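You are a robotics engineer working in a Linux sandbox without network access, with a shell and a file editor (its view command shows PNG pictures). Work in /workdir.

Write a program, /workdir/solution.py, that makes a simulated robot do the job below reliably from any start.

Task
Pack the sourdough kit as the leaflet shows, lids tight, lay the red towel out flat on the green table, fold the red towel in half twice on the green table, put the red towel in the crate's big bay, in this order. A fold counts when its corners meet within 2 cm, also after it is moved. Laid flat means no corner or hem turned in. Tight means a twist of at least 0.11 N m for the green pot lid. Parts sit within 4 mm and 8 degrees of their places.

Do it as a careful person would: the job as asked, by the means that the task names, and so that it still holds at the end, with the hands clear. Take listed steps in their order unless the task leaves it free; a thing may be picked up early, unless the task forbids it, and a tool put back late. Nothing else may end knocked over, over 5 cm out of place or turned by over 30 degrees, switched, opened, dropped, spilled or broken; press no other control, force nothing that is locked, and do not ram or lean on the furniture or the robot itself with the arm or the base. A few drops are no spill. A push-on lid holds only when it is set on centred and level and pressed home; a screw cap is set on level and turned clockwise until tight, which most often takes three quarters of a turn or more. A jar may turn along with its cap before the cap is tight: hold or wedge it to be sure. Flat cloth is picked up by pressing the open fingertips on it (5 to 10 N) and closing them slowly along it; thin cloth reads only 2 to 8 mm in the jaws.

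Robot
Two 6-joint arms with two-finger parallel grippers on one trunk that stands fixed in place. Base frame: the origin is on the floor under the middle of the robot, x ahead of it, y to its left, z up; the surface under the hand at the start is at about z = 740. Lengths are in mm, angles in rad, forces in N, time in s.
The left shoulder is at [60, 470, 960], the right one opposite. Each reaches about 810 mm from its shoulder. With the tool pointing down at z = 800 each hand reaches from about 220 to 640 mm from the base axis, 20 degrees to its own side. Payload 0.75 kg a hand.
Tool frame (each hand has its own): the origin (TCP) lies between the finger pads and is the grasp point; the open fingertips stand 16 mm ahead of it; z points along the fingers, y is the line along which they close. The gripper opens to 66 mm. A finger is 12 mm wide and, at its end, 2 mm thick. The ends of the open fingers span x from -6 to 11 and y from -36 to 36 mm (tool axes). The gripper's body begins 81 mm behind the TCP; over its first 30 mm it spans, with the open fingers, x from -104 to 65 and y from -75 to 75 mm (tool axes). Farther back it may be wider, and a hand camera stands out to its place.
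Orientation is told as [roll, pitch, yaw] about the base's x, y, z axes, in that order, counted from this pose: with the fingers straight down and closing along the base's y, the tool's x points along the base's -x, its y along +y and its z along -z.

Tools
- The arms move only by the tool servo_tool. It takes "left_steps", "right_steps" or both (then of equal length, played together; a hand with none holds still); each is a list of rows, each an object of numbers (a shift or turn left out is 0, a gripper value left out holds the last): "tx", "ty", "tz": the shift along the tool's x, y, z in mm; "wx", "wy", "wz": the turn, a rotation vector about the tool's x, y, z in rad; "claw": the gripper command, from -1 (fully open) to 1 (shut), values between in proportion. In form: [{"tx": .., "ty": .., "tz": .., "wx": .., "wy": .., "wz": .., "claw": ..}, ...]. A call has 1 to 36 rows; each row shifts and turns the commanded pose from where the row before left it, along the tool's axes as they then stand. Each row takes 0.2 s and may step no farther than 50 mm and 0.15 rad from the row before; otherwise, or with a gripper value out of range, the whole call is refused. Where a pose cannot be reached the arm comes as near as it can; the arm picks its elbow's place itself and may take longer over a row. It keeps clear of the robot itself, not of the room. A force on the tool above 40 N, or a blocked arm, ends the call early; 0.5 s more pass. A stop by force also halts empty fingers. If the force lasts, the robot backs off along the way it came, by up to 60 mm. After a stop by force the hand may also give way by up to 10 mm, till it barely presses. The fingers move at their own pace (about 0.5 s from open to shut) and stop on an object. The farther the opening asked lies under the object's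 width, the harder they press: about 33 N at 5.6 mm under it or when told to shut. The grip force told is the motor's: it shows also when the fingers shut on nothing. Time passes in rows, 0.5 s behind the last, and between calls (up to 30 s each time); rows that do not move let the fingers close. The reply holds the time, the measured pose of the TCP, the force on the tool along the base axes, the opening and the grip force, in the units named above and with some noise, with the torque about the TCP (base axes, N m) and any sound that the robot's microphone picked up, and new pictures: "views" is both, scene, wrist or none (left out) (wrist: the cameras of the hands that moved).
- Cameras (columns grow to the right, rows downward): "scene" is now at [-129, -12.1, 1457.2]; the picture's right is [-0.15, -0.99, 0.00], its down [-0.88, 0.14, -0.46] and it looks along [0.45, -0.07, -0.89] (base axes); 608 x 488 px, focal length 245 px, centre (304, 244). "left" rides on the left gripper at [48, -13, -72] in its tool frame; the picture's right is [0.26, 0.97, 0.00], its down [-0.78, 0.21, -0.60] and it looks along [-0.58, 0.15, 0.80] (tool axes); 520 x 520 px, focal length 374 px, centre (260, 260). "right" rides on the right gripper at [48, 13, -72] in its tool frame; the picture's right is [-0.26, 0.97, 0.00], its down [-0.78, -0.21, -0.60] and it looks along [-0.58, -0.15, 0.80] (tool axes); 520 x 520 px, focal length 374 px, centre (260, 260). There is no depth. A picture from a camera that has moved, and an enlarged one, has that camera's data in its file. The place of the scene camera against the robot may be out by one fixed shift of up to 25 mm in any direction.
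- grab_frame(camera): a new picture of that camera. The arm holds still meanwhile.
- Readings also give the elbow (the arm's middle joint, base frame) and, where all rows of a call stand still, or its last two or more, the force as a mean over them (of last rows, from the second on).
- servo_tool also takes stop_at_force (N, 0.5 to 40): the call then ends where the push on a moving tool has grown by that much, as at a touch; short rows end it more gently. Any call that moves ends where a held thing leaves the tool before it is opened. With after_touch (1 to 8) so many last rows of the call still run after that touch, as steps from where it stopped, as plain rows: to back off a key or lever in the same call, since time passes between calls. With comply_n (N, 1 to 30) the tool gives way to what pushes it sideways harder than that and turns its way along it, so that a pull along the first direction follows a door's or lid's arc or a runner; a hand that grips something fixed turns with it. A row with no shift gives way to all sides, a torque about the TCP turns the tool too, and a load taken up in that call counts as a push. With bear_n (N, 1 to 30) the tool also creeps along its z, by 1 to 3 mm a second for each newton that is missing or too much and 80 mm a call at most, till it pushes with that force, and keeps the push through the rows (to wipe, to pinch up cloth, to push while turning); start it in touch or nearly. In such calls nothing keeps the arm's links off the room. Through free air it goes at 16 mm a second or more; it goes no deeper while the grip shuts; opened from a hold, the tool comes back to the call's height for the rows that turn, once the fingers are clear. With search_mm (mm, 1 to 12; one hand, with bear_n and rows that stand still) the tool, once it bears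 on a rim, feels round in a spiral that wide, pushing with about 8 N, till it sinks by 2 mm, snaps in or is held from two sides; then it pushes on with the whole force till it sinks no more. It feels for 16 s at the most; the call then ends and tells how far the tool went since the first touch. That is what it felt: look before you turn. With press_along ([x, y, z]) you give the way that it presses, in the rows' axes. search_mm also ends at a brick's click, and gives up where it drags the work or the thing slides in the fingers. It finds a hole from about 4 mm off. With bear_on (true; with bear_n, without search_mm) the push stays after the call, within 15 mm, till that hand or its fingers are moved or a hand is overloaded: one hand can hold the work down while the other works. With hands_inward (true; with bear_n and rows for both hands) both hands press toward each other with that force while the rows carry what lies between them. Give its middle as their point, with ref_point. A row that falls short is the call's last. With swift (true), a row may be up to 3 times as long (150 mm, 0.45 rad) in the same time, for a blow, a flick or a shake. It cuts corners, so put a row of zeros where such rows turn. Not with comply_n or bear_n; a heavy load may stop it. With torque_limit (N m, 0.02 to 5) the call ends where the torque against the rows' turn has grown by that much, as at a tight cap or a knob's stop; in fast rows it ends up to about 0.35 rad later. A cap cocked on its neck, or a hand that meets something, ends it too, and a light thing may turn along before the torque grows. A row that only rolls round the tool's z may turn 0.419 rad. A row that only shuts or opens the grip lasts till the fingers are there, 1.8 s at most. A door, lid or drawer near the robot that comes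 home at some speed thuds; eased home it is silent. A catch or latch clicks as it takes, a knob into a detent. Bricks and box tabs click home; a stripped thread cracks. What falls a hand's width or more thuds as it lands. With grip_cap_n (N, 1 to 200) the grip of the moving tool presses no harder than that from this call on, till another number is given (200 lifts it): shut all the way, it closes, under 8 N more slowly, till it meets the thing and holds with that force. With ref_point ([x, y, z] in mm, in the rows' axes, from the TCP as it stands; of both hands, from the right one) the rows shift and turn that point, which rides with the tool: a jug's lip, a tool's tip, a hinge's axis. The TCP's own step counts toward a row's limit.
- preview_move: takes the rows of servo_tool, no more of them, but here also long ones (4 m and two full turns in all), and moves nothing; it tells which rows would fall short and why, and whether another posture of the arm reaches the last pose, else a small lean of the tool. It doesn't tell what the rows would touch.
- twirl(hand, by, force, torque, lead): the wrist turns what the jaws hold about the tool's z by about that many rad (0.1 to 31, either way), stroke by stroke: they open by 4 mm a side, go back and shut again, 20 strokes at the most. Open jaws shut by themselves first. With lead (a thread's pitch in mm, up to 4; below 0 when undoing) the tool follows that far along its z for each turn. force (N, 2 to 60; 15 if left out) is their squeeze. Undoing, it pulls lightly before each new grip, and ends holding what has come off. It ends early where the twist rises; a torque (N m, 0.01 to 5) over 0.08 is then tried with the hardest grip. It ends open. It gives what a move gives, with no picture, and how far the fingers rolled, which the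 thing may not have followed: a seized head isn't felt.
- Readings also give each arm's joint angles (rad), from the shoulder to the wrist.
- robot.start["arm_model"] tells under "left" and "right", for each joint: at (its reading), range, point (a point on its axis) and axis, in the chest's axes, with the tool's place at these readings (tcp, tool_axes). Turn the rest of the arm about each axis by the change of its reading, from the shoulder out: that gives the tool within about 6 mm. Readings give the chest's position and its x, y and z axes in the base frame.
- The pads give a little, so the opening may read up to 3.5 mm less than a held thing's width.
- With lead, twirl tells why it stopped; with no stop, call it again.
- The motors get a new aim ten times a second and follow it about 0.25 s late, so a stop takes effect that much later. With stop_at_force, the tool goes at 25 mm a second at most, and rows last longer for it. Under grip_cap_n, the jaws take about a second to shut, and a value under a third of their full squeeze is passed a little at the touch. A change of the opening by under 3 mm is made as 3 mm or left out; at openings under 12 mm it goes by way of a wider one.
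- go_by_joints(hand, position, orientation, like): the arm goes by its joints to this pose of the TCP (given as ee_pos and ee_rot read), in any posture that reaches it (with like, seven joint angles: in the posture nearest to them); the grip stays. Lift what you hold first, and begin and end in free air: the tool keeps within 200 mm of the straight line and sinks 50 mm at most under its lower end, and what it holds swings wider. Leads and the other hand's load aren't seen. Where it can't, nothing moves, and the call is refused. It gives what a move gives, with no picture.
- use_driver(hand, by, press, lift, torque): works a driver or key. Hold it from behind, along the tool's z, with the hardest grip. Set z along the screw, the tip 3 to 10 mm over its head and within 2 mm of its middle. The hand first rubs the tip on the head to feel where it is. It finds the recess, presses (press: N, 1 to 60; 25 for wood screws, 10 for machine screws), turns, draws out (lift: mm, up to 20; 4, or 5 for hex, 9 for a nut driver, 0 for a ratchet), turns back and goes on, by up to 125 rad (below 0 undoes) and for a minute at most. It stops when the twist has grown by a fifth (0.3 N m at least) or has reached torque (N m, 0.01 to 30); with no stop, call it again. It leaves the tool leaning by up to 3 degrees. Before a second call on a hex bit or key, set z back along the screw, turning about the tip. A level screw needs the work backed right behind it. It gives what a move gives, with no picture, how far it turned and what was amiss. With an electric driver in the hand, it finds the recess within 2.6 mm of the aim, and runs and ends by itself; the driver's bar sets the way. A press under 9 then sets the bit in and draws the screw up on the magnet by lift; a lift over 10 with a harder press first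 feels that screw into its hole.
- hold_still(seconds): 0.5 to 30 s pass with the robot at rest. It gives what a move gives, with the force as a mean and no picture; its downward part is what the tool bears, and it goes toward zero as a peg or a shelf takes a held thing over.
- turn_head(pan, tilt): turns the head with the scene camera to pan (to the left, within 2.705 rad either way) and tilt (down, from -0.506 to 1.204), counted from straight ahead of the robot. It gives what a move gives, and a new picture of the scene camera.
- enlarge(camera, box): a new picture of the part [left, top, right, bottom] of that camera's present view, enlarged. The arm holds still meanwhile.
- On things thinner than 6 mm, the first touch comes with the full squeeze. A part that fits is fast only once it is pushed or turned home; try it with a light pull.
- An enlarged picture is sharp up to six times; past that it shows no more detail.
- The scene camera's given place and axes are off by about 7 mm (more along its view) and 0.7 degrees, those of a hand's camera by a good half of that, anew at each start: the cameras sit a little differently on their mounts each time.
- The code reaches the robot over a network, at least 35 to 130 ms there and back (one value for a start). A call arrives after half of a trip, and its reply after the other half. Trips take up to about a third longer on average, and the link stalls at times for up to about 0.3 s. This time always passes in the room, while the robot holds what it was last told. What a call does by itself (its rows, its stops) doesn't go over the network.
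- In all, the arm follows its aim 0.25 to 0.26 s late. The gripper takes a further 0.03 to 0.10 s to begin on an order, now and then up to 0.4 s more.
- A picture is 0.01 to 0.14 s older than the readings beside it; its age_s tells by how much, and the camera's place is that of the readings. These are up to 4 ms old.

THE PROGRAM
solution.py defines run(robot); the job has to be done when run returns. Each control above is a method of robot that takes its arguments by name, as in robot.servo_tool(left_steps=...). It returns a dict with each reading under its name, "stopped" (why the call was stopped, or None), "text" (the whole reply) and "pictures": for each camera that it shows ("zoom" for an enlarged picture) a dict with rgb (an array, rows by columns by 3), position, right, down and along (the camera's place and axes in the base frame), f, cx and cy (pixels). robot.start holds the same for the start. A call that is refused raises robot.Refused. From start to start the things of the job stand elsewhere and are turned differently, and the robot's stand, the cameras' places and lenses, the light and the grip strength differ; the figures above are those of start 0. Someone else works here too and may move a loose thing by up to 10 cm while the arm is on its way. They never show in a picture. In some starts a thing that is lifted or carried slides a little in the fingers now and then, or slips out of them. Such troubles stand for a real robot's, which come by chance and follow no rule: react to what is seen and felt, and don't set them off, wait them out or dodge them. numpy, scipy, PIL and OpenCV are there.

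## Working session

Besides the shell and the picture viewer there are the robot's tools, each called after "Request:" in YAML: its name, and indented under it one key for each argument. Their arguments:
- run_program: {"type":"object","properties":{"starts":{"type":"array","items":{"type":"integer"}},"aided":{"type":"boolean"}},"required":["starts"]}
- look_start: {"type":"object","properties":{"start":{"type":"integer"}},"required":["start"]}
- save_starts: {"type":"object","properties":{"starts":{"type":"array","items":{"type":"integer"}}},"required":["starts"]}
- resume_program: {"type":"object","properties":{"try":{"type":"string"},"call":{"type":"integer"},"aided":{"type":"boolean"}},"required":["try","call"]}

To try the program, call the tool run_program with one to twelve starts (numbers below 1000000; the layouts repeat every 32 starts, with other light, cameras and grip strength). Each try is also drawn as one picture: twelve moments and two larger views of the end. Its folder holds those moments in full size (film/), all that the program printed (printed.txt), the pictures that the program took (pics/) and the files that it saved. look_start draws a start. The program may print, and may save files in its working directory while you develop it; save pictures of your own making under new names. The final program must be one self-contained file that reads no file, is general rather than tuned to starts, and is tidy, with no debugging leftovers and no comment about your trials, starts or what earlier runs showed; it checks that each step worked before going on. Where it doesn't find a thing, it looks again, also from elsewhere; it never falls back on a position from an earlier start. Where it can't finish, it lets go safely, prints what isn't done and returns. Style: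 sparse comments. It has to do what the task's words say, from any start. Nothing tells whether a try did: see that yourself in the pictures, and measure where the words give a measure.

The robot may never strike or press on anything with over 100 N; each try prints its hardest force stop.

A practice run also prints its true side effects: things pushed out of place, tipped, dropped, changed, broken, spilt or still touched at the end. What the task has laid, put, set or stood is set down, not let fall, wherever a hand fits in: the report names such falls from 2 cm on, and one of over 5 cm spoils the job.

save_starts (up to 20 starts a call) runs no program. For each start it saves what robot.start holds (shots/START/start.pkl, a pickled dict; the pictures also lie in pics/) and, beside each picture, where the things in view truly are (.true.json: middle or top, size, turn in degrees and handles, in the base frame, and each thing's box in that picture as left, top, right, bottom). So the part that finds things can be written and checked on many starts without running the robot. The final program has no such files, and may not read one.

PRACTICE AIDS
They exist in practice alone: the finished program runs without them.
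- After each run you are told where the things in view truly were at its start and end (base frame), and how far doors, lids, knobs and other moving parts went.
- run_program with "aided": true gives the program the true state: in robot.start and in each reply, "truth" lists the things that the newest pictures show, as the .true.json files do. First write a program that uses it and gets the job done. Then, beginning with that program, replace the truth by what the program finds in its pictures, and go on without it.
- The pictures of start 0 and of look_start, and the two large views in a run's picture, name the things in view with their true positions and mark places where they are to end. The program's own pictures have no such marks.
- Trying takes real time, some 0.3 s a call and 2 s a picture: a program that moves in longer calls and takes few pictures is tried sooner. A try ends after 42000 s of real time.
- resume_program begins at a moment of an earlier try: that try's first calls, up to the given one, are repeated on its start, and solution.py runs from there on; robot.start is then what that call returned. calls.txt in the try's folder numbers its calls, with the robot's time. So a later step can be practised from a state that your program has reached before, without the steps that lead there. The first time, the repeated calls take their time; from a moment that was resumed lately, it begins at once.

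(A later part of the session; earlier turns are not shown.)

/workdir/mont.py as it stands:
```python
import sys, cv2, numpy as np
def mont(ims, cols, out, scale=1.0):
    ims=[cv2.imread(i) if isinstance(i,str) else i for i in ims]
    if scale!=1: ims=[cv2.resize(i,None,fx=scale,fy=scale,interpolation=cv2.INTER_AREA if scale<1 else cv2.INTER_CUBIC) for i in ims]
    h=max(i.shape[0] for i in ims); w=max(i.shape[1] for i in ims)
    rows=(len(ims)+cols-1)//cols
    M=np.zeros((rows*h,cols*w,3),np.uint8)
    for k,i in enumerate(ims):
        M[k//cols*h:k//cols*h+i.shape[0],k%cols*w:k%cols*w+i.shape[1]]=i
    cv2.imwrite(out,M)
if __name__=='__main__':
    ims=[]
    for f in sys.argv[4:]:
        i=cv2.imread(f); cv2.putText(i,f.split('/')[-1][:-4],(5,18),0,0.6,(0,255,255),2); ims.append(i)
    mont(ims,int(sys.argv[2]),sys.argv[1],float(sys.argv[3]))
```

```bash
cd /workdir && cat src/10_geom.py src/20_view.py
```

```text
"""Packs the sourdough kit, lays out and folds the red towel and puts it in the crate's bay."""
import cv2
import numpy as np
from scipy import ndimage
from scipy.spatial.transform import Rotation

TABLE = 740.0
DEG = np.pi / 180
X, Y, Z = np.eye(3)
norm = np.linalg.norm


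class Trouble(Exception):
    """A step did not work."""


# ---------------------------------------------------------------- geometry

def spin(vector):
    return Rotation.from_rotvec(vector).as_matrix()


def pose(p=(0, 0, 0), R=np.eye(3)):
    T = np.eye(4)
    T[:3, :3], T[:3, 3] = R, p
    return T


def standing(xy, yaw=0.0, z=TABLE):
    return pose([xy[0], xy[1], z], spin(yaw * Z))


def inverse(T):
    return pose(-T[:3, :3].T @ T[:3, 3], T[:3, :3].T)


def carry(T, points):
    return np.asarray(points, float) @ T[:3, :3].T + T[:3, 3]


def shifted(T, by):
    return pose(T[:3, 3] + by, T[:3, :3])


def nudged(T, twist):
    return pose(T[:3, 3] + twist[:3], spin(twist[3:]) @ T[:3, :3])


def gap(A, B):
    return np.r_[B[:3, 3] - A[:3, 3], Rotation.from_matrix(B[:3, :3] @ A[:3, :3].T).as_rotvec()]


def unit(v):
    v = np.asarray(v, float)
    return v / (norm(v, axis=-1, keepdims=True) + 1e-12)


def wrap(angle):
    return (angle + np.pi) % (2 * np.pi) - np.pi


def bearing(v):
    return np.arctan2(v[1], v[0])


def heading(angle):
    return np.array([np.cos(angle), np.sin(angle), 0.0])


def tilt(T):
    return np.arccos(np.clip(T[2, 2], -1, 1))


def spread(*sigmas):
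    """Covariance of a twist from three deviations in mm and three in degrees."""
    return np.diag((np.array(sigmas, float) * [1, 1, 1, DEG, DEG, DEG] + 1e-5) ** 2)


def downward(yaw, lean=0.0):
    """Tool axes with the fingers pointing down, leaning toward the bearing yaw."""
    return spin(yaw * Z) @ spin((np.pi - lean) * Y)
# ---------------------------------------------------------------- pictures

# Each tint is a stretch in the plane of log(R/G) and log(B/G), with a tolerance.
TINTS = {
    'table': ((-.22, -.13), (-.29, -.19), .10),
    'green': ((-.60, -.28), (-1.2, -.48), .19),
    'yellow': ((.17, -.72), (.32, -1.9), .20),
    'blue': ((-.36, .24), (-.8, .55), .20),
    'purple': ((.22, .22), (.65, .65), .16),
    'red': ((.66, -.13), (1.7, -.3), .24),
    'wood': ((.12, -.24), (.30, -.60), .11),
    'grey': ((.01, -.07), (-.01, .06), .10),
}


class View:
    """A picture and the pose T of its camera."""

    def __init__(self, rgb, T, f, centre):
        self.T, self.f, self.centre = T, f, np.asarray(centre) - 0.5
        self.rgb = cv2.GaussianBlur(np.asarray(rgb, np.float32), (0, 0), 0.8)
        self.size = np.array(self.rgb.shape[1::-1])
        self.clear = np.ones(self.rgb.shape[:2], np.float32)
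        logs = np.log(self.rgb + 6)
        self.chroma = logs[..., ::2] - logs[..., 1:2]
        usual = np.float32([-.255, -.155])
        table = self.chroma[::4, ::4].reshape(-1, 2)
        table = table[norm(table - usual, axis=1) < .16]
        if len(table) > 200:
            self.chroma -= np.median(table, 0) - usual
        self.maps = {}

    @property
    def eye(self):
        return self.T[:3, 3]

    def tint(self, name):
        if name not in self.maps:
            if name == 'white':
                self.maps[name] = self.tint('grey') * np.clip(self.rgb[..., 1] / 40 - 2, 0, 1)
            else:
                a, b, tolerance = map(np.float32, TINTS[name])
                along = np.clip((self.chroma - a) @ (b - a) / ((b - a) @ (b - a)), 0, 1)
                off = norm(self.chroma - a - along[..., None] * (b - a), axis=2)
                self.maps[name] = np.clip(2 - 1.5 * off / tolerance, 0, 1)
        return self.maps[name]

    def project(self, points):
        d = (np.asarray(points) - self.eye) @ self.T[:3, :3]
        return d[..., :2] / np.maximum(d[..., 2:], 1) * self.f + self.centre

    def onto(self, pixels, z):
        d = (np.asarray(pixels) - self.centre) / self.f @ self.T[:3, :2].T + self.T[:3, 2]
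        return self.eye + d * (z - self.eye[2]) / d[..., 2:]

    def sees(self, points):
        return sample(self.clear, self.project(points)) > 0.99


def sample(image, pixels):
    grid = np.asarray(pixels, np.float32)
    if not grid.size:
        return np.zeros(grid.shape[:-1] + image.shape[2:])
    values = cv2.remap(image, grid.reshape(-1, grid.shape[-2], 2), None, cv2.INTER_LINEAR)
    return values.reshape(grid.shape[:-1] + image.shape[2:])


def camera_pose(picture):
    axes = np.array([picture['right'], picture['down'], picture['along']], float).T
    return pose(picture['position'], Rotation.from_matrix(axes).as_matrix())


def blobs(mask, least):
    """The connected patches of a mask, largest first."""
    count, labels, stats, _ = cv2.connectedComponentsWithStats(np.uint8(mask))
    order = sorted(range(1, count), key=lambda k: -stats[k, 4])
    return [labels == k for k in order if stats[k, 4] >= least]


# ---------------------------------------------------------------- shapes

def drum(radius, low, high):
    return np.array([-radius, -radius, low]), np.array([radius, radius, high]), True


def block(low, high):
    return np.array(low, float), np.array(high, float), False


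def line(a, b, out, step):
    """Edge samples: each a point, the edge's direction and the way out of the coloured side."""
    a, b = np.array(a, float), np.array(b, float)
    count = int(np.clip(norm(b - a) / step, 1, 120))
    points = a + (np.arange(count)[:, None] + 0.5) / count * (b - a)
    return np.stack(np.broadcast_arrays(points, unit(b - a), out), 1)


def ring(centre, radius, step, outward=1.0, rise=0.0):
    angles = np.linspace(0, 2 * np.pi, int(2 * np.pi * radius / step) + 6, endpoint=False)
    radial = np.c_[np.cos(angles), np.sin(angles), 0 * angles]
    return np.stack([centre + radius * radial, np.cross(Z, radial), outward * radial + rise * Z], 1)


def drum_outline(low, high, eye, step):
    radius, edges = high[0], []
    for z, side in ((low[2], -1), (high[2], 1)):
        rim = ring(z * Z, radius, step, 0.7, 0.7 * side)
        wall_shows = rim[:, 0, :2] @ eye[:2] > radius ** 2
        edges.append(rim[wall_shows != (side * (eye[2] - z) > 0)])
    if norm(eye[:2]) > radius:
        for side in (-1, 1):
            out = heading(bearing(eye) + side * np.arccos(radius / norm(eye[:2])))
            edges.append(line(radius * out + low[2] * Z, radius * out + high[2] * Z, out, step))
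    return edges


def block_outline(low, high, eye, step):
    faces = [(k, side, bound[k]) for k in range(3) for side, bound in ((-1, low), (1, high))]
    edges = []
    for i, si, ci in faces:
        for j, sj, cj in faces:
            if i != j and si * (eye[i] - ci) > 0 >= sj * (eye[j] - cj):
                a, b, out = low.copy(), high.copy(), np.zeros(3)
                a[[i, j]] = b[[i, j]] = ci, cj
                out[[i, j]] = 0.7 * si, 0.7 * sj
                edges.append(line(a, b, out, step))
    return edges


class Thing:
    """A rigid thing made of drums and blocks; T is the pose of the middle of its foot."""

    def __init__(self, name, tint, solids, rims=(), seat=None):
        self.name, self.tint, self.solids, self.rims, self.seat = name, tint, solids, rims, seat
        self.radius = max(high[0] for _, high, _ in solids)
        self.height = max(high[2] for _, high, _ in solids)
        self.T = None

    @property
    def foot(self):
        return self.T[:3, 3]

    @property
    def middle(self):
        return carry(self.T, self.height / 2 * Z)

    def cast(self, eye, points):
        """Where the rays from the eye first meet the thing; 1 is at the points."""
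        back = inverse(self.T)
        o = carry(back, eye)
        d = carry(back, points) - o + 1e-9
        first = np.full(len(d), np.inf)
        for low, high, is_round in self.solids:
            a, b = (low - o) / d, (high - o) / d
            near, far = np.minimum(a, b).max(1), np.maximum(a, b).min(1)
            if is_round:
                A, B = (d[:, :2] ** 2).sum(1), d[:, :2] @ o[:2]
                root = np.sqrt(np.maximum(B * B - A * (o[:2] @ o[:2] - high[0] ** 2), 0))
                near, far = np.maximum(near, (-B - root) / A), np.minimum(far, (root - B) / A)
            first = np.where((0 < near) & (near < far), np.minimum(first, near), first)
        return first

    def contour(self, eye, step):
        return np.vstack([edge for low, high, is_round in self.solids
                          for edge in (drum_outline if is_round else block_outline)(low, high, eye, step)])

    def markings(self, step):
        return [ring(np.array(centre, float), radius, step, -1.0) for centre, radius in self.rims]

    def outline(self, view):
        step = 4 * norm(view.eye - self.middle) / view.f
        contour = self.contour(carry(inverse(self.T), view.eye), step)
        edges = np.vstack([contour] + self.markings(step)) @ self.T[:3, :3].T
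        edges[:, 0] += self.foot
        meets = self.cast(view.eye, edges[:, 0] + 0.8 * edges[:, 2])
        return edges[np.where(np.arange(len(edges)) < len(contour), np.isinf(meets), meets > 0.999)]


class Crate(Thing):
    DECK, FLOOR = 23.0, 5.0
    HOLES = ((-78, -161, 27.3), (0, -161, 24.85), (78, -161, 22.4), (78, -95, 19.9), (-82, -95, 20.4))
    SLOT = np.array([0, -93.0, 0])
    BAY = np.array([0, 62.0, FLOOR])

    def __init__(self):
        solids = [block((-126, -195, 0), (126, -65, self.DECK)), block((-126, 190, 0), (126, 195, 36)),
                  block((-126, -65, 0), (-121, 195, 36)), block((121, -65, 0), (126, 195, 36))]
        super().__init__('crate', 'wood', solids, [((x, y, self.DECK), r) for x, y, r in self.HOLES])

    def contour(self, eye, step):
        edges = super().contour(eye, step)
        inside = (np.abs(edges[:, 0, :2]) < (125, 194)).all(1)
        edges[inside, 0, 2] = np.maximum(edges[inside, 0, 2], self.FLOOR)
        return edges

    def markings(self, step):
        slot = self.SLOT + self.DECK * Z
        sides = [line(slot + side * across - along, slot + side * across + along, -side * unit(across), step)
                 for across, along in ((3.05 * Y, 40 * X), (41.3 * X, 2 * Y)) for side in (-1, 1)]
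        return super().markings(step) + sides


class Table(Thing):
    def __init__(self):
        super().__init__('table', 'table', [block((-350, -600, -25), (350, 600, 0))])

    def contour(self, eye, step):
        edges = super().contour(eye, step)
        return edges[edges[:, 0, 2] > -0.1]


class Fingers(Thing):
    """The two wedges of a gripper, in its tool frame."""

    def __init__(self, opening):
        super().__init__('fingers', 'grey', [drum(1, 0, 1)])
        self.opening, self.T = opening, pose()

    def hulls(self, view, length):
        for side in (-1, 1):
            corners = np.array([[x, side * (self.opening / 2 + y), 15.7 - d] for d in (0, length)
                                for x in (8.4 + .196 * d, -1.6 - .353 * d) for y in (.095 * d, 1.65 + .445 * d)])
            yield corners[cv2.convexHull(np.float32(view.project(corners)), returnPoints=False)[:, 0]]

    def outline(self, view):
        edges = np.vstack([line(a, b, unit(np.cross(b - a, a - view.eye)), 0.8)
                           for hull in self.hulls(view, 30) for a, b in zip(hull, np.roll(hull, -1, 0))])
        return edges[edges[:, 0, 2] > -6]

    def mask(self, view):
        for hull in self.hulls(view, 75):
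            corners = np.int32(view.project(hull))
            cv2.fillConvexPoly(view.clear, corners, 0.0)
            cv2.polylines(view.clear, [corners], True, 0.0, 5)


# ---------------------------------------------------------------- fitting shapes to pictures

def trace(view, thing, others=()):
    """The thing's visible edge points, their pixels and their outward normals in the picture."""
    edges = thing.outline(view)
    edges = edges[view.sees(edges[:, 0])]
    for other in others:
        if other is not thing:
            behind = np.inf if other.tint == thing.tint else 1.0
            edges = edges[(other.cast(view.eye, edges[:, 0] + 1.5 * edges[:, 2] + 1.5 * Z) >= behind)
                          & (other.cast(view.eye, edges[:, 0] - edges[:, 2] + 1.5 * Z) >= 1.0)]
    pixels = view.project(edges[:, 0])
    normals = unit(view.project(edges[:, 0] + edges[:, 1]) - pixels)[:, ::-1] * (1, -1)
    outward = ((view.project(edges[:, 0] + edges[:, 2]) - pixels) * normals).sum(1)
    return edges[:, 0], pixels, normals * np.sign(outward)[:, None]


def probe(view, tint, pixels, normals, reach):
    """How far out along each normal the picture's edge lies, and how distinct it is (0 to 1)."""
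    steps = np.arange(-reach - 3.5, reach + 3.6, 0.5)
    grid = pixels[:, None] + steps[:, None] * normals[:, None]
    beside = normals[:, None, ::-1] * (1.2, -1.2)
    rgb = (sample(view.rgb, grid + beside) + sample(view.rgb, grid - beside)) / 2
    member, clear = sample(view.tint(tint), grid), sample(view.clear, grid) > 0.99
    change = (rgb[:, 4:-8] - rgb[:, 8:-4]) / (rgb.mean((1, 2), keepdims=True) + 20)
    contrast = norm(change, axis=2)
    fitting = np.maximum(member[:, :-12] - member[:, 12:], 0)
    if tint in ('wood', 'white'):
        fitting = np.maximum(fitting, member[:, :-12] * np.minimum(change[..., 0] * 8, 1))
    fitting *= clear[:, :-12] & clear[:, 12:]
    before, middle, after = contrast[:, :-2], contrast[:, 1:-1], contrast[:, 2:]
    fitting = fitting[:, 1:-1] * (middle >= np.maximum(before, after))
    offsets = steps[7:-7] + (after - before) / np.maximum(8 * middle - 4 * before - 4 * after, 1e-3)
    best = np.arange(len(pixels)), (middle * fitting * np.exp(-0.5 * (steps[7:-7] / reach) ** 2)).argmax(1)
    return np.clip(offsets[best], -reach, reach), fitting[best]


def match(view, traces, reach, width=3):
    """The shift of the traced outlines, within reach pixels, that best agrees with the tints."""
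    span = np.arange(-(reach // width), reach // width + 1) * width
    shifts = np.stack(np.meshgrid(span, span), -1).reshape(-1, 1, 2)
    score, count = np.zeros(len(shifts)), 8
    for tint, (_, pixels, normals) in traces:
        if len(pixels):
            some = slice(None, None, 1 + len(pixels) // 120)
            at, out = pixels[some] + shifts, width * normals[some]
            inside, outside = sample(view.tint(tint), at - out), sample(view.tint(tint), at + out)
            if tint == 'wood':
                darker = sample(view.rgb, at + out)[..., 0] / (sample(view.rgb, at - out)[..., 0] + 1)
                outside = outside * np.clip(5 * darker - 3.7, 0, 1)
            score += (inside * (1 - outside) * sample(view.clear, at + out)).sum(1)
            count += at.shape[1]
    best = score.argmax()
    return score[best] / count, shifts[best, 0]


def aim(view, things, others, reach, rolls=(0,)):
    """Turns the camera so that the outlines of the things roughly cover them."""
    start, options = view.T, []
    for roll in rolls:
        view.T = start @ pose(R=spin(roll * DEG * Z))
        score, shift = match(view, [(thing.tint, trace(view, thing, others)) for thing in things], reach, 4)
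        options.append((score, view.T @ pose(R=spin(np.array([shift[1], -shift[0], 0]) * 0.85 / view.f))))
    view.T = max(options, key=lambda option: option[0])[1]


def align(view, loose, others=(), camera=spread(0, 0, 0, 0, 0, 0), reaches=(6, 4, 2.5, 2), start=None):
    """Moves the camera and the loose things ({thing: covariance}) till their edges meet the picture's.

    Returns the share of each thing's outline that was found, and the camera's new covariance."""
    bodies = [view] + list(loose)
    origins = [view.T if start is None else start] + [thing.T for thing in loose]
    prior = np.zeros((6 * len(bodies),) * 2)
    for k, covariance in enumerate([camera] + list(loose.values())):
        prior[6 * k:6 * k + 6, 6 * k:6 * k + 6] = np.linalg.inv(covariance)
    found, normal = dict.fromkeys(loose, 0.0), prior
    for reach in reaches:
        slopes, offsets, strengths = [], [], []
        for k, thing in enumerate(loose, 1):
            points, pixels, normals = trace(view, thing, others)
            if len(points) < 4:
                continue
            offset, strength = probe(view, thing.tint, pixels, normals, reach)
            found[thing] = ((strength > 0.3) & (np.abs(offset) < 1.5)).sum() / (len(points) + 8)
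            depth = (points - view.eye) @ view.T[:3, 2]
            pull = np.c_[view.f * normals, -((pixels - view.centre) * normals).sum(1)] / depth[:, None]
            pull = pull @ view.T[:3, :3].T
            slope = np.zeros((len(points), len(prior)))
            slope[:, :6] = -np.c_[pull, np.cross(points - view.eye, pull)]
            slope[:, 6 * k:6 * k + 6] = np.c_[pull, np.cross(points - thing.foot, pull)]
            slopes.append(slope)
            offsets.append(offset)
            strengths.append(strength * (strength > 0.2))
        if not slopes:
            break
        slope, offset, strength = np.vstack(slopes), np.concatenate(offsets), np.concatenate(strengths)
        gone = np.concatenate([gap(origin, body.T) for origin, body in zip(origins, bodies)])
        step = np.zeros(len(prior))
        for scale in (1, 0.5, 0.35, 0.3):
            weight = strength / (1 + ((offset - slope @ step) / (scale * reach)) ** 2) ** 2
            normal = slope.T @ (weight[:, None] * slope) + prior
            step = np.linalg.solve(normal, slope.T @ (weight * offset) - prior @ gone)
        for body, twist in zip(bodies, step.reshape(-1, 6)):
            body.T = nudged(body.T, twist)
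    return found, np.linalg.inv(normal)[:6, :6]
```

```bash
cd /workdir && cat src/30_kin.py src/40_rig.py
```

```text
# ---------------------------------------------------------------- arm geometry

UPPER = np.array([59.4, 0, 300.0])
LINKS = (0 * Z, UPPER, 300 * Z, 0 * Z, 199.7 * Z, 0 * Z)
AXES = (Z, Y, Y, Z, Y, Z)
REACH = 597.0


def forward(shoulder, q):
    """The tool pose and its Jacobian."""
    p, R, joints = shoulder, np.eye(3), []
    for axis, link, angle in zip(AXES, LINKS, q):
        joints.append((p, R @ axis))
        R = R @ spin(axis * angle)
        p = p + R @ link
    return pose(p, R), np.array([np.r_[np.cross(axis, p - at), axis] for at, axis in joints]).T


def wrist(T):
    return carry(T, -LINKS[4])


def backward(shoulder, T):
    w = wrist(T) - shoulder
    a, b = norm(UPPER), norm(LINKS[2])
    d = min(norm(w), a + b - 0.01)
    rise = np.arccos((a * a + d * d - b * b) / (2 * a * d))
    bend = np.arccos((d * d - a * a - b * b) / (2 * a * b))
    crook = np.arctan2(UPPER[0], UPPER[2])
    q = [bearing(w), np.arctan2(norm(w[:2]), w[2]) - rise - crook, bend + crook]
    R = (spin(q[0] * Z) @ spin((q[1] + q[2]) * Y)).T @ T[:3, :3]
    return np.array(q + [bearing(R[:, 2]), np.arccos(np.clip(R[2, 2], -1, 1)), np.arctan2(R[2, 1], -R[2, 0])])


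def weight_moments(q):
    """Roughly what each joint bears of the arm's weight, in N m."""
    T, J = forward(0 * Z, q)
    hand = J[2] + np.cross(J[3:].T, -110 * T[:3, 2])[:, 2]
    upper, fore = (spin(q[1] * Y) @ UPPER)[0], 300 * np.sin(q[1] + q[2])
    return (-7 * hand + [0, 12 * upper + 4 * fore, 4 * fore, 0, 0, 0]) / 1000
# ---------------------------------------------------------------- the robot

OPEN = 66.0
TIP = np.array([3.4, 0, 15.7])
FIXED = spread(0, 0, 0, 0, 0, 0)
ROW_KEYS = ('tx', 'ty', 'tz', 'wx', 'wy', 'wz')


class Arm:
    """One arm. Poses are true ones: the errors of its readings are learnt from its camera."""

    def __init__(self, rig, side):
        self.rig, self.side = rig, side
        self.shoulder = np.array(rig.reply['arm_model'][side]['point'][1]) + np.round(rig.reply['chest position'])
        self.sign = np.sign(self.shoulder[1])
        self.errors = np.zeros(18)  # joint zeros, twist of the base, twist of the tool
        self.doubt = np.diag(np.r_[(DEG * np.array([1, .3, .4, 2.5, 2, 2.5])) ** 2,
                                   np.diag(spread(15, 15, 2, .15, .15, .1)), np.diag(spread(.8, .7, .5, .25, .3, .1))])
        self.mount = inverse(self.reading) @ camera_pose(rig.reply['pictures'][side])
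        self.mount_doubt = None
        self.slack = np.zeros(6)
        self.command = pose(self.compensated(self.angles)[:3, 3], downward(0))
        self.bias = np.zeros(6)
        self.opening = OPEN
        self.load, self.hold = None, None

    @property
    def reading(self):
        R = Rotation.from_euler('xyz', self.rig.reply[self.side + '_ee_rot']).as_matrix()
        return pose(self.rig.reply[self.side + '_ee_pos'], R @ downward(0))

    @property
    def angles(self):
        return backward(self.shoulder, self.reading)

    @property
    def width(self):
        return self.rig.reply[self.side + '_grip_width']

    @property
    def tool(self):
        return self.true(self.angles, self.errors)

    def frames(self, errors):
        return nudged(pose(self.shoulder), errors[6:12]), nudged(pose(), errors[12:])

    def true(self, q, errors):
        base, tool = self.frames(errors)
        return base @ forward(0 * Z, q + errors[:6])[0] @ tool

    def joints(self, T):
        base, tool = self.frames(self.errors)
        return backward(0 * Z, inverse(base) @ T @ inverse(tool)) - self.errors[:6]

    def reaches(self, T, spare=0.0):
        w = wrist(T) - self.shoulder - self.errors[6:9]
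        if norm(w) > REACH - spare or norm(w[:2]) < 175 + spare:
            return False
        q = self.joints(T)
        return 0.3 < q[4] < 2.1 and abs(q[5]) < 2.85

    def radial(self, point):
        return bearing(point[:2] - self.shoulder[:2])

    def compensated(self, q):
        """The command under which the joints come to rest at q, given their sag and friction."""
        load = weight_moments(q)
        friction = np.array([4.0, 3.6 + 1.15 * abs(load[1]), 7.0, 2.2, 1.8, 5.0])
        return forward(self.shoulder, q + (friction * self.slack - 2.9 * load) / 1000)[0]

    def path(self, goal, speed=210.0, start=None):
        start = self.tool if start is None else start
        qa, qb = self.joints(start), self.joints(goal)
        a, b = start[:3, 3], goal[:3, 3]
        halfway = self.true((qa + qb) / 2, self.errors)
        turn = norm(gap(start, halfway)[3:]) + norm(gap(halfway, goal)[3:])
        count = int(np.ceil(max(norm(b - a) / (0.2 * speed), turn / 0.11, np.abs(qb - qa).max() / 0.2, 1e-3)))
        strides = np.ones(count) if count < 2 else np.r_[0.5, np.ones(count - 1), 0.6, 0.2]
        return [pose(a + s * (b - a), self.true(qa + s * (qb - qa), self.errors)[:3, :3])
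                for s in np.cumsum(strides) / strides.sum()]

    def rows(self, path):
        rows, last = [], self.angles
        for T in path:
            q = self.joints(T)
            self.slack = np.clip(self.slack + (q - last) / 0.0012, -1, 1)
            step = gap(pose(), inverse(self.command) @ nudged(self.compensated(q), self.bias))
            step /= max(1, norm(step[:3]) / 49.5, norm(step[3:]) / 0.149)
            self.command = self.command @ nudged(pose(), step)
            rows.append(dict(zip(ROW_KEYS, map(float, step))))
            last = q
        return rows

    def resync(self):
        self.command, self.bias = self.reading, np.zeros(6)

    def go(self, *goals, speed=210.0, **options):
        path = []
        for goal in goals:
            path += self.path(goal, speed, path[-1] if path else None)
        return self.rig.follow({self: path}, **options)

    def settle(self, goal, point=TIP, within=0.6, tries=6):
        for _ in range(tries):
            self.go(goal, speed=100, rest=1)
            miss = carry(self.tool, point) - carry(goal, point)
            log('   settle', miss, tw(gap(goal, self.tool))[3:], 1000 * (self.angles - self.joints(goal)))  #DBG
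            if norm(miss * (1, 1, 0.6)) < within and norm(gap(goal, self.tool)[3:]) < 1.2 * DEG:
                break

    def grip(self, opening, steps=1, **options):
        claws = 1 - 2 * np.linspace(self.width, opening, steps + 1)[1:] / OPEN
        self.opening = opening
        return self.act([{'claw': float(np.clip(claw, -1, 1))} for claw in claws], **options)

    def act(self, rows, **options):
        reply = self.rig.call('servo_tool', **{self.side + '_steps': rows}, **options)
        if 'bear_n' in options or reply['stopped']:
            self.resync()
        return reply

    def picture(self):
        """What the hand's camera sees, placed in the tool frame, with the fingers masked out."""
        shot = self.rig.call('grab_frame', camera=self.side)['pictures'][self.side]
        view = View(shot['rgb'], self.mount, shot['f'], (shot['cx'], shot['cy']))
        fingers = Fingers(self.width)
        if self.mount_doubt is None:
            view.T = view.T @ pose([*match(view, [('grey', trace(view, fingers))], 45)[1] * -95 / view.f, 0])
            found, _ = align(view, {fingers: FIXED}, (), spread(5, 4, 5, .3, .3, .3), (14, 10, 6, 4, 2), self.mount)
            if found[fingers] > 0.45:
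                self.mount, self.mount_doubt = view.T, spread(1, 1, 1, .3, .3, .3)
        elif self.load is None and self.width > 55:
            self.mount_doubt = align(view, {fingers: FIXED}, (), self.mount_doubt, (3, 2))[1]
            self.mount = view.T
        view.T = self.mount
        fingers.mask(view)
        return view

    def camera_model(self):
        """The camera's pose, and how it changes with the errors."""
        q = self.angles
        T = self.true(q, self.errors) @ self.mount
        return T, np.array([gap(T, self.true(q, self.errors + 1e-5 * e) @ self.mount) for e in np.eye(18)]).T * 1e5


class Rig:
    """The robot: both arms and the scene camera."""

    def __init__(self, robot):
        self.robot, self.reply = robot, robot.start
        self.left, self.right = Arm(self, 'left'), Arm(self, 'right')
        self.arms = self.left, self.right
        self.head = None

    def call(self, name, **arguments):
        reply = getattr(self.robot, name)(**arguments)
        record(name, arguments, reply)  #DBG
        if 'left_ee_pos' in reply:
            self.reply = reply
        return reply

    def follow(self, paths, rest=0, touching=False, **options):
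        """Plays the paths together; tells whether they ran to their end."""
        count = max(map(len, paths.values())) + rest
        rows = {arm: arm.rows(path + path[-1:] * (count - len(path))) for arm, path in paths.items()}
        for first in range(0, count, 36):
            reply = self.call('servo_tool', **{arm.side + '_steps': rows[arm][first:first + 36] for arm in paths},
                              **options)
            if reply['stopped'] or any('out of reach' in key for key in reply):
                for arm in paths:
                    arm.resync()
                return False
        if not touching:
            for arm in paths:
                arm.bias = gap(arm.compensated(arm.angles), arm.command)
        return True

    def go(self, goals, speed=210.0, **options):
        return self.follow({arm: arm.path(goal, speed) for arm, goal in goals.items()}, **options)

    def park(self, arms=None):
        paths = {}
        for arm in arms or self.arms:
            goal = pose([290, arm.sign * 620, 1000], downward(0))
            if norm(gap(arm.tool, goal)[:3]) > 40:
                raised = shifted(arm.tool, max(900 - arm.tool[2, 3], 0) * Z)
                paths[arm] = arm.path(raised) + arm.path(goal, start=raised)
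        if paths:
            self.follow(paths)

    def face(self, pan, tilt):
        self.call('turn_head', pan=pan, tilt=tilt)
        self.call('hold_still', seconds=0.5)
        shot = self.call('grab_frame', camera='scene')['pictures']['scene']
        self.head = View(shot['rgb'], camera_pose(shot), shot['f'], (shot['cx'], shot['cy']))

    def overview(self, points, f):
        """An enlarged scene picture of focal length f, tiled so as to cover the points."""
        size = self.head.size
        pixels = np.clip(self.head.project(points), 0, size)
        tile = size * self.head.f / f
        counts = np.minimum(np.ceil(np.ptp(pixels, axis=0) / tile - 0.02), size // tile).astype(int)
        corner = np.clip((pixels.min(0) + pixels.max(0) - counts * tile) / 2, 0, size - counts * tile)
        shots = [[self.call('enlarge', camera='scene', box=np.r_[corner + tile * (i, j), corner + tile * (i + 1, j + 1)]
                            .tolist())['pictures']['zoom'] for i in range(counts[0])] for j in range(counts[1])]
        first = shots[0][0]
        return View(np.vstack([np.hstack([shot['rgb'] for shot in row]) for row in shots]),
                    self.head.T, first['f'], (first['cx'], first['cy']))
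```

```bash
cd /workdir && cat src/50_scene.py dev/dbg.py dev/x1.py dev/lib.py build.py
```

```text
# ---------------------------------------------------------------- what is on the table

POTS = (('green', 52, 62), ('yellow', 47, 56), ('purple', 42, 50), ('blue', 37, 44))
CELL = 4.0
GRID = np.stack(np.meshgrid(np.arange(140, 1080, CELL), np.arange(-920, 800, CELL), TABLE, indexing='ij'), -1)[:, :, 0]
STILL = spread(.4, .4, 0, 0, 0, .1)
LOOSE = spread(12, 12, 0, 0, 0, 8)


def disk(radius):
    return cv2.getStructuringElement(cv2.MORPH_ELLIPSE, (2 * radius + 1,) * 2)


def morph(mask, operation, radius):
    return cv2.morphologyEx(np.uint8(mask), operation, disk(radius)) > 0


class Scene:
    """The things on the table, as last seen."""

    def __init__(self, rig):
        self.rig = rig
        self.table, self.crate = Table(), Crate()
        self.pots, self.lids = [], []
        for (tint, width, height), (x, y, _) in zip(POTS, Crate.HOLES):
            r = width / 2
            self.pots.append(Thing(tint + ' pot', tint, [drum(r - .15, .8, height - 13.6), drum(r - 2.6, 20, height - .5)],
                                   [((0, 0, height), r - 4.4)], pose([x, y, Crate.FLOOR])))
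            self.lids.append(Thing(tint + ' lid', tint, [drum(r + .85, 0, 14.5)],
                                   seat=pose([x, y, Crate.FLOOR + height - 12])))
        self.brush = Thing('brush', 'wood', [drum(18.3, .4, 22), drum(19, 22, 31.5), drum(12.5, 42, 53.5)],
                           seat=pose([*Crate.HOLES[4][:2], Crate.FLOOR]))
        self.scraper = Thing('scraper', 'white', [block((-40, -2, 0), (40, 2, 60))],
                             seat=pose(Crate.SLOT + Crate.FLOOR * Z))
        self.rest = Thing('scraper rest', 'wood', [block((-40, -20, 0), (40, 20, 6)), block((-36, -7, 6), (36, 7, 18))])
        self.parts = [self.scraper, self.brush] + self.pots + self.lids
        self.packed = []
        self.clutter = np.zeros((0, 4))

    @property
    def known(self):
        return [thing for thing in [self.crate, self.rest] + self.parts if thing.T is not None]

    def on_table(self, points, margin=0.0):
        return (np.abs(carry(inverse(self.table.T), points)[..., :2]) < self.table.solids[0][1][:2] - margin).all(-1)

    def overview(self):
        low, high, _ = self.table.solids[0]
        corners = [[x, y, z] for x, z in ((low[0] - 15, 0), (high[0], 45)) for y in (low[1] - 20, high[1] + 20)]
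        return self.rig.overview(carry(self.table.T, corners), 1080)

    def find_table(self):
        """Finds the table and the crate, and from their edges the scene camera's true pose."""
        self.rig.face(0.0, 0.85)
        head = self.rig.head
        patches = blobs(morph(sample(head.tint('table'), head.project(GRID)) > 0.5, cv2.MORPH_OPEN, 3), 10000)
        if not patches:
            raise Trouble('the green table is not in view')
        low, high = np.percentile(GRID[patches[0]], (0.5, 99.5), axis=0)
        self.table.T = standing([high[0] - 345, (low[1] + high[1]) / 2])
        view = self.overview()
        doubt, free = spread(1, 1, 20, 1.5, 1.5, 1.5), spread(80, 80, 0, 0, 0, 0)
        align(view, {self.table: free}, (), doubt, (40, 30, 20, 10, 6, 3), head.T)
        self.find_crate(view)
        align(view, {self.table: free, self.crate: LOOSE}, [self.crate], doubt, (4, 2, 2), head.T)
        head.T = view.T
        return view

    def best_place(self, view, thing, guesses, reach=24):
        """Tries the guessed poses and leaves the thing at the best; returns how well it fits there."""
        options = []
        others = self.known
        for thing.T in guesses:
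            score, shift = match(view, [(thing.tint, trace(view, thing, others))], reach)
            middle = thing.middle
            options.append((score, shifted(thing.T, view.onto(view.project(middle) + shift, middle[2]) - middle)))
        fits = []
        for score, thing.T in sorted(options, key=lambda option: -option[0])[:3]:
            found = align(view, {thing: LOOSE}, others)[0][thing]
            fits.append(((score + found) / 2, thing.T))
        score, thing.T = max(fits, key=lambda fit: fit[0], default=(0, None))
        return score

    def find_crate(self, view):
        warm = (np.abs(view.chroma - np.float32([.28, -.42])) < (.21, .32)).all(2).astype(np.float32)
        plan = (sample(warm, view.project(GRID + 18 * Z)) > 0.5) & self.on_table(GRID)
        guesses = []
        for patch in blobs(morph(ndimage.binary_fill_holes(plan), cv2.MORPH_OPEN, 4), 2000)[:1]:
            centre, (a, b), angle = cv2.minAreaRect(np.float32(GRID[patch][:, :2]))
            guesses = [standing(centre, (angle + 90 * (a > b) + half + more) * DEG)
                       for half in (0, 180) for more in (-4, -2, 0, 2, 4)]
        if self.crate.T is not None:
            guesses.append(self.crate.T)
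        if self.best_place(view, self.crate, guesses) < 0.35:
            raise Trouble('the crate is not in view')
        self.follow_crate()

    def follow_crate(self):
        for part in self.packed:
            part.T = self.crate.T @ part.seat

    def find_part(self, view, part):
        marked = morph(view.tint(part.tint) > 0.5, cv2.MORPH_OPEN, 1)
        stats, centres = cv2.connectedComponentsWithStats(np.uint8(marked))[2:]
        z = TABLE + 6 * (part is self.scraper)
        spots = view.onto(centres[(stats[:, 4] > 120) & (stats[:, 4] < 15000)], z + part.height / 2)
        yaws = np.arange(0, 180, 15) * DEG if part is self.scraper else (0,)
        part.T = None
        score = self.best_place(view, part, [standing(spot, yaw, z) for spot in spots[self.on_table(spots)] for yaw in yaws])
        log('  find', part.name, round(score, 2))  #DBG
        if score < 0.35:
            part.T = None

    def find_clutter(self, view):
        """Columns (x, y, radius, top) that stand for the towel and the leaflet."""
        inside = self.on_table(GRID, 12)
        red = (sample(view.tint('red'), view.project(GRID + 12 * Z)) > 0.5) & inside
        columns = [np.zeros((0, 4))]
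        for patch in blobs(morph(red, cv2.MORPH_CLOSE, 4), 300):
            depth = ndimage.distance_transform_edt(patch)[::2, ::2] * CELL
            points = GRID[::2, ::2][depth > 0]
            columns.append(np.c_[points[:, :2], np.full(len(points), 6), TABLE + np.minimum(15 + 2 * depth[depth > 0], 70)])
        white = (sample(view.tint('white'), view.project(GRID)) > 0.5) & inside
        for patch in blobs(morph(morph(white, cv2.MORPH_CLOSE, 1), cv2.MORPH_OPEN, 2), 1200):
            hull = cv2.convexHull(np.int32(np.argwhere(patch)[:, ::-1]))
            filled = cv2.fillConvexPoly(np.zeros(patch.shape, np.uint8), hull, 1)
            across = np.flatnonzero(filled.any(0))[::4]
            foot = GRID[filled.argmax(0)[across], across]
            for back in range(10, 120, 12):
                columns.append(np.c_[foot[:, :2] + (back, 0), np.tile((9, TABLE + 2.8 * back), (len(foot), 1))])
        self.clutter = np.vstack(columns)

    def survey(self):
        """Looks at the whole table with the arms out of the way."""
        self.rig.park()
        if self.table.T is None:
            view = self.find_table()
        else:
            view = self.overview()
            self.find_crate(view)
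        wanted = [part for part in self.pots + [self.scraper, self.brush] + self.lids
                  if part not in self.packed and all(arm.load is not part for arm in self.rig.arms)]
        for part in wanted:
            part.T = None
        for part in wanted:
            self.find_part(view, part)
            if part is self.scraper and part.T is not None:
                self.rest.T = shifted(part.T, -6 * Z)
        align(view, {thing: LOOSE for thing in self.known if thing in wanted + [self.rest]}, self.known)
        self.find_clutter(view)
        show('survey', view, self.known + [self.table], self.known)  #DBG
        return view

    def sight(self, arm, target=None):
        """Looks through the hand's camera: places what it holds and the target, and learns the arm's errors.

        Returns the share of each thing's outline that was seen."""
        view = arm.picture()
        held = self.check_hold(arm, view) if arm.load else 0
        expected, slopes = arm.camera_model()
        doubt = slopes @ arm.doubt @ slopes.T + spread(.3, .3, .3, .08, .08, .08)
        others = self.known
        marks = [thing for thing in others if all(a.load is not thing for a in self.rig.arms)]
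        view.T, reaches = expected, (6, 4, 2.5, 2)
        if np.trace(doubt[3:, 3:]) > (0.8 * DEG) ** 2 or np.trace(doubt[:3, :3]) > 4 ** 2:
            aim(view, marks, others, 88, range(-9, 10, 3))
            aim(view, marks, others, 16, range(-2, 3))
            reaches = (20, 14, 10, 8) + reaches
        elif target is not None:
            self.best_place(view, target, [target.T], 30)
        loose = {thing: LOOSE if thing is target else spread(1.5, 1.5, 1, 1, 1, .1) if thing in self.packed else STILL
                 for thing in marks}
        found, left = align(view, {**loose, self.table: spread(.4, .4, .3, 0, 0, .03)}, others, doubt, reaches, expected)
        change = gap(expected, view.T)
        if max(found.values()) > 0.6 and change @ np.linalg.solve(doubt, change) < 40:
            gain = arm.doubt @ slopes.T @ np.linalg.inv(doubt)
            arm.errors += gain @ change
            arm.doubt -= gain @ (doubt - left) @ gain.T
            arm.doubt[6:9, 6:9] += 0.02 * np.eye(3)
        log('  sight', arm.side, tw(change), 'chi %.1f' % (change @ np.linalg.solve(doubt, change)), 'held %.2f' % held, {t.name: round(float(f), 1) for t, f in found.items() if f > 0 or t is target})  #DBG
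        if arm.load:
            arm.load.T, found[arm.load] = arm.tool @ arm.hold, held
        if target is not None:
            seen = arm.tool @ arm.mount @ inverse(view.T) @ target.T
            target.T = shifted(target.T, (seen[:3, 3] - target.foot) * (1, 1, 0))
        show(arm.side, view, others + [self.table], others)  #DBG
        self.follow_crate()
        return found

    def check_hold(self, arm, view):
        part = arm.load
        part.T = arm.hold
        found = align(view, {part: spread(4, 1.5, 4, 2, 6, 1)}, reaches=(14, 9, 6, 4, 2.5))[0][part]
        log('  hold', part.name, tw(gap(arm.hold, part.T)))  #DBG
        if found > 0.35:
            arm.hold = part.T
        part.T = arm.tool @ arm.hold
        return found

    def calibrate(self):
        """Shows each hand's camera the things on its side from several poses."""
        parts = np.mean([part.foot for part in self.parts if part.T is not None], 0)
        marks = {self.rig.left: parts, self.rig.right: carry(self.crate.T, -80 * Y)}
        for turn, lean, back, z in ((0, 0, 150, 1010), (-60, 0, 120, 930), (0, 28, 190, 920), (60, 0, 120, 930)):
            goals = {}
            for arm, mark in marks.items():
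                yaw = arm.radial(mark) + turn * DEG
                spot = (mark - back * heading(yaw) - arm.shoulder)[:2]
                spot = arm.shoulder[:2] + unit(spot) * np.clip(norm(spot), 240 + 3 * lean, 430)
                goals[arm] = pose([*spot, z], downward(bearing(mark[:2] - spot + 40 * heading(yaw)[:2]), lean * DEG))
            self.rig.go(goals, rest=2)
            for arm in marks:
                self.sight(arm)
def draw(view, things, others=(), scale=1):
    I = cv2.resize(np.uint8(view.rgb[..., ::-1] * (0.6 + 0.4 * view.clear[..., None])), None, fx=scale, fy=scale, interpolation=cv2.INTER_CUBIC)
    for t in things:
        if t.T is None: continue
        P, u, n = trace(view, t, others)
        if len(P) < 2: continue
        o, s = probe(view, t.tint, u, n, 2)
        for a, oo, ss in zip(u, o, s):
            cv2.circle(I, tuple(int(x) for x in ((a + .5) * scale - .5) * 16), 14, (255, 255, 0) if ss > .3 and abs(oo) < 1.5 else (0, 0, 255), -1, cv2.LINE_AA, 4)
    return I


import sys as _sys, pickle as _pickle, time as _time, os as _os
np.set_printoptions(precision=1, suppress=True, linewidth=220)
DBG = {'n': 0, 'truth': {}, 't': 0, 'out': None, 'log': None, 'offline': False, 't0': _time.time()}
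TRUE_NAMES = {'crate': 'sourdough kit crate', 'green pot': 'starter pot', 'yellow pot': 'flour pot', 'purple pot': 'seed pot', 'blue pot': 'salt pot', 'brush': 'round flour brush',
              'scraper': 'small bowl scraper', 'green lid': 'green pot lid', 'yellow lid': 'yellow pot lid', 'purple lid': 'purple pot lid', 'blue lid': 'blue pot lid'}
def tw(g): return g * [1, 1, 1, 1 / DEG, 1 / DEG, 1 / DEG]
def log(*a):
    if DBG['offline']: return print(*a)
    if DBG['out'] is None: DBG['out'] = open('out.txt', 'w', buffering=1)
    print(f"{DBG['n']} {DBG['t']:.0f}s", *a, file=DBG['out'])
def record(name, k, r):
    DBG['n'] += 1; DBG['t'] = r.get('time_s', DBG['t'])
    for t in r.get('truth') or []: DBG['truth'][t['name']] = t
    if DBG['offline']: return
    if DBG['log'] is None: DBG['log'] = open('log.pkl', 'wb')
    _pickle.dump((name, k, {a: b for a, b in r.items() if a != 'pictures'}, _time.time() - DBG['t0']), DBG['log']); DBG['log'].flush()
    odd = {a: b for a, b in r.items() if not a.startswith(('left_', 'right_', 'chest', 'head')) and 'joints allow' not in a and a not in ('pictures', 'text', 'truth', 'time_s') and b is not None}
    if odd: log('  !', name, odd)
def show(tag, view, things=(), others=()):
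    if not DBG['offline']: cv2.imwrite(f"d{DBG['n']:04d}_{tag}.jpg", draw(view, things, others))
def truth(thing):
    t = DBG['truth'].get(TRUE_NAMES.get(thing.name, thing.name))
    if t and thing.T is not None:
        log('  TRUE', thing.name, t['centre'], 'tilt', t['tilt'], 'yaw', t['yaw'], 'est-true', thing.middle - t['centre'] - DBG.get('gauge', 0), 'tilt %.1f' % (tilt(thing.T) / DEG), 'yaw %.1f' % (bearing(thing.T[:3, 0]) / DEG), {k: v for k, v in t.items() if k not in ('name', 'centre', 'size', 'yaw', 'tilt', 'foot_top_z')})
def gauge(scene):
    t = DBG['truth'].get('green table')
    if t: DBG['gauge'] = scene.table.foot - t['top']; log('gauge', DBG['gauge'])
def run(robot):
    rig = Rig(robot); s = Scene(rig)
    s.survey(); gauge(s)
    for t in s.known: truth(t)
    s.calibrate()
    for a in rig.arms: log(a.side, a.errors[:6] / DEG, tw(a.errors[6:12]), tw(a.errors[12:]))
    a = rig.right
    for p in (s.pots[1], s.brush):
        P = carry(s.crate.T, p.seat[:3, 3] + 70 * Z)
        for lean in (0, 20, 40):
            T = pose(P, downward(a.radial(P), lean * DEG))
            if a.reaches(T): break
        a.go(shifted(T, 60 * Z)); a.settle(T, within=0.2); s.sight(a, s.crate); truth(s.crate)
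        a.settle(shifted(T, [1, -1, -8]), within=0.2)
import sys,glob,json,pickle,time
sys.path.insert(0,'/workdir')
from mont import mont
for f in sorted(glob.glob('/workdir/src/*.py'))+['/workdir/dev/dbg.py']: exec(compile(open(f).read(),f,'exec'))
np.set_printoptions(precision=2,suppress=True,linewidth=200)
def pic(f):
    j=json.load(open(f[:-4]+'.json')); j['rgb']=cv2.imread(f)[:,:,::-1].copy(); return j
def vw(f):
    j=pic(f); return View(j['rgb'],camera_pose(j),j['f'],(j['cx'],j['cy']))
def tw(g): return g*[1,1,1,1/DEG,1/DEG,1/DEG]
def reading(r,h): return pose(r[h+'_ee_pos'],Rotation.from_euler('xyz',r[h+'_ee_rot']).as_matrix()@np.diag([-1.,1,-1]))
def truthT(t):
    if 'top' in t: return standing(t['top'])
    return standing(t['centre'],t['yaw']*DEG,t['foot_top_z'][0])
DBG['offline']=True
import sys,glob,re
# build.py [final] [extra files...]
args=sys.argv[1:]; final='final' in args; extra=[a for a in args if a.endswith('.py')]
out=next((a[2:] for a in args if a.startswith('o=')),'solution.py')
parts=[open(f).read().rstrip('\n') for f in sorted(glob.glob('/workdir/src/*.py'))]
s='\n\n\n'.join(parts)+'\n'
if final: s=''.join(l for l in s.splitlines(True) if '#DBG' not in l)
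else: s+='\n\n'+open('/workdir/dev/dbg.py').read()+''.join('\n\n'+open(f).read() for f in extra)
open(out,'w').write(s); compile(s,out,'exec')
```

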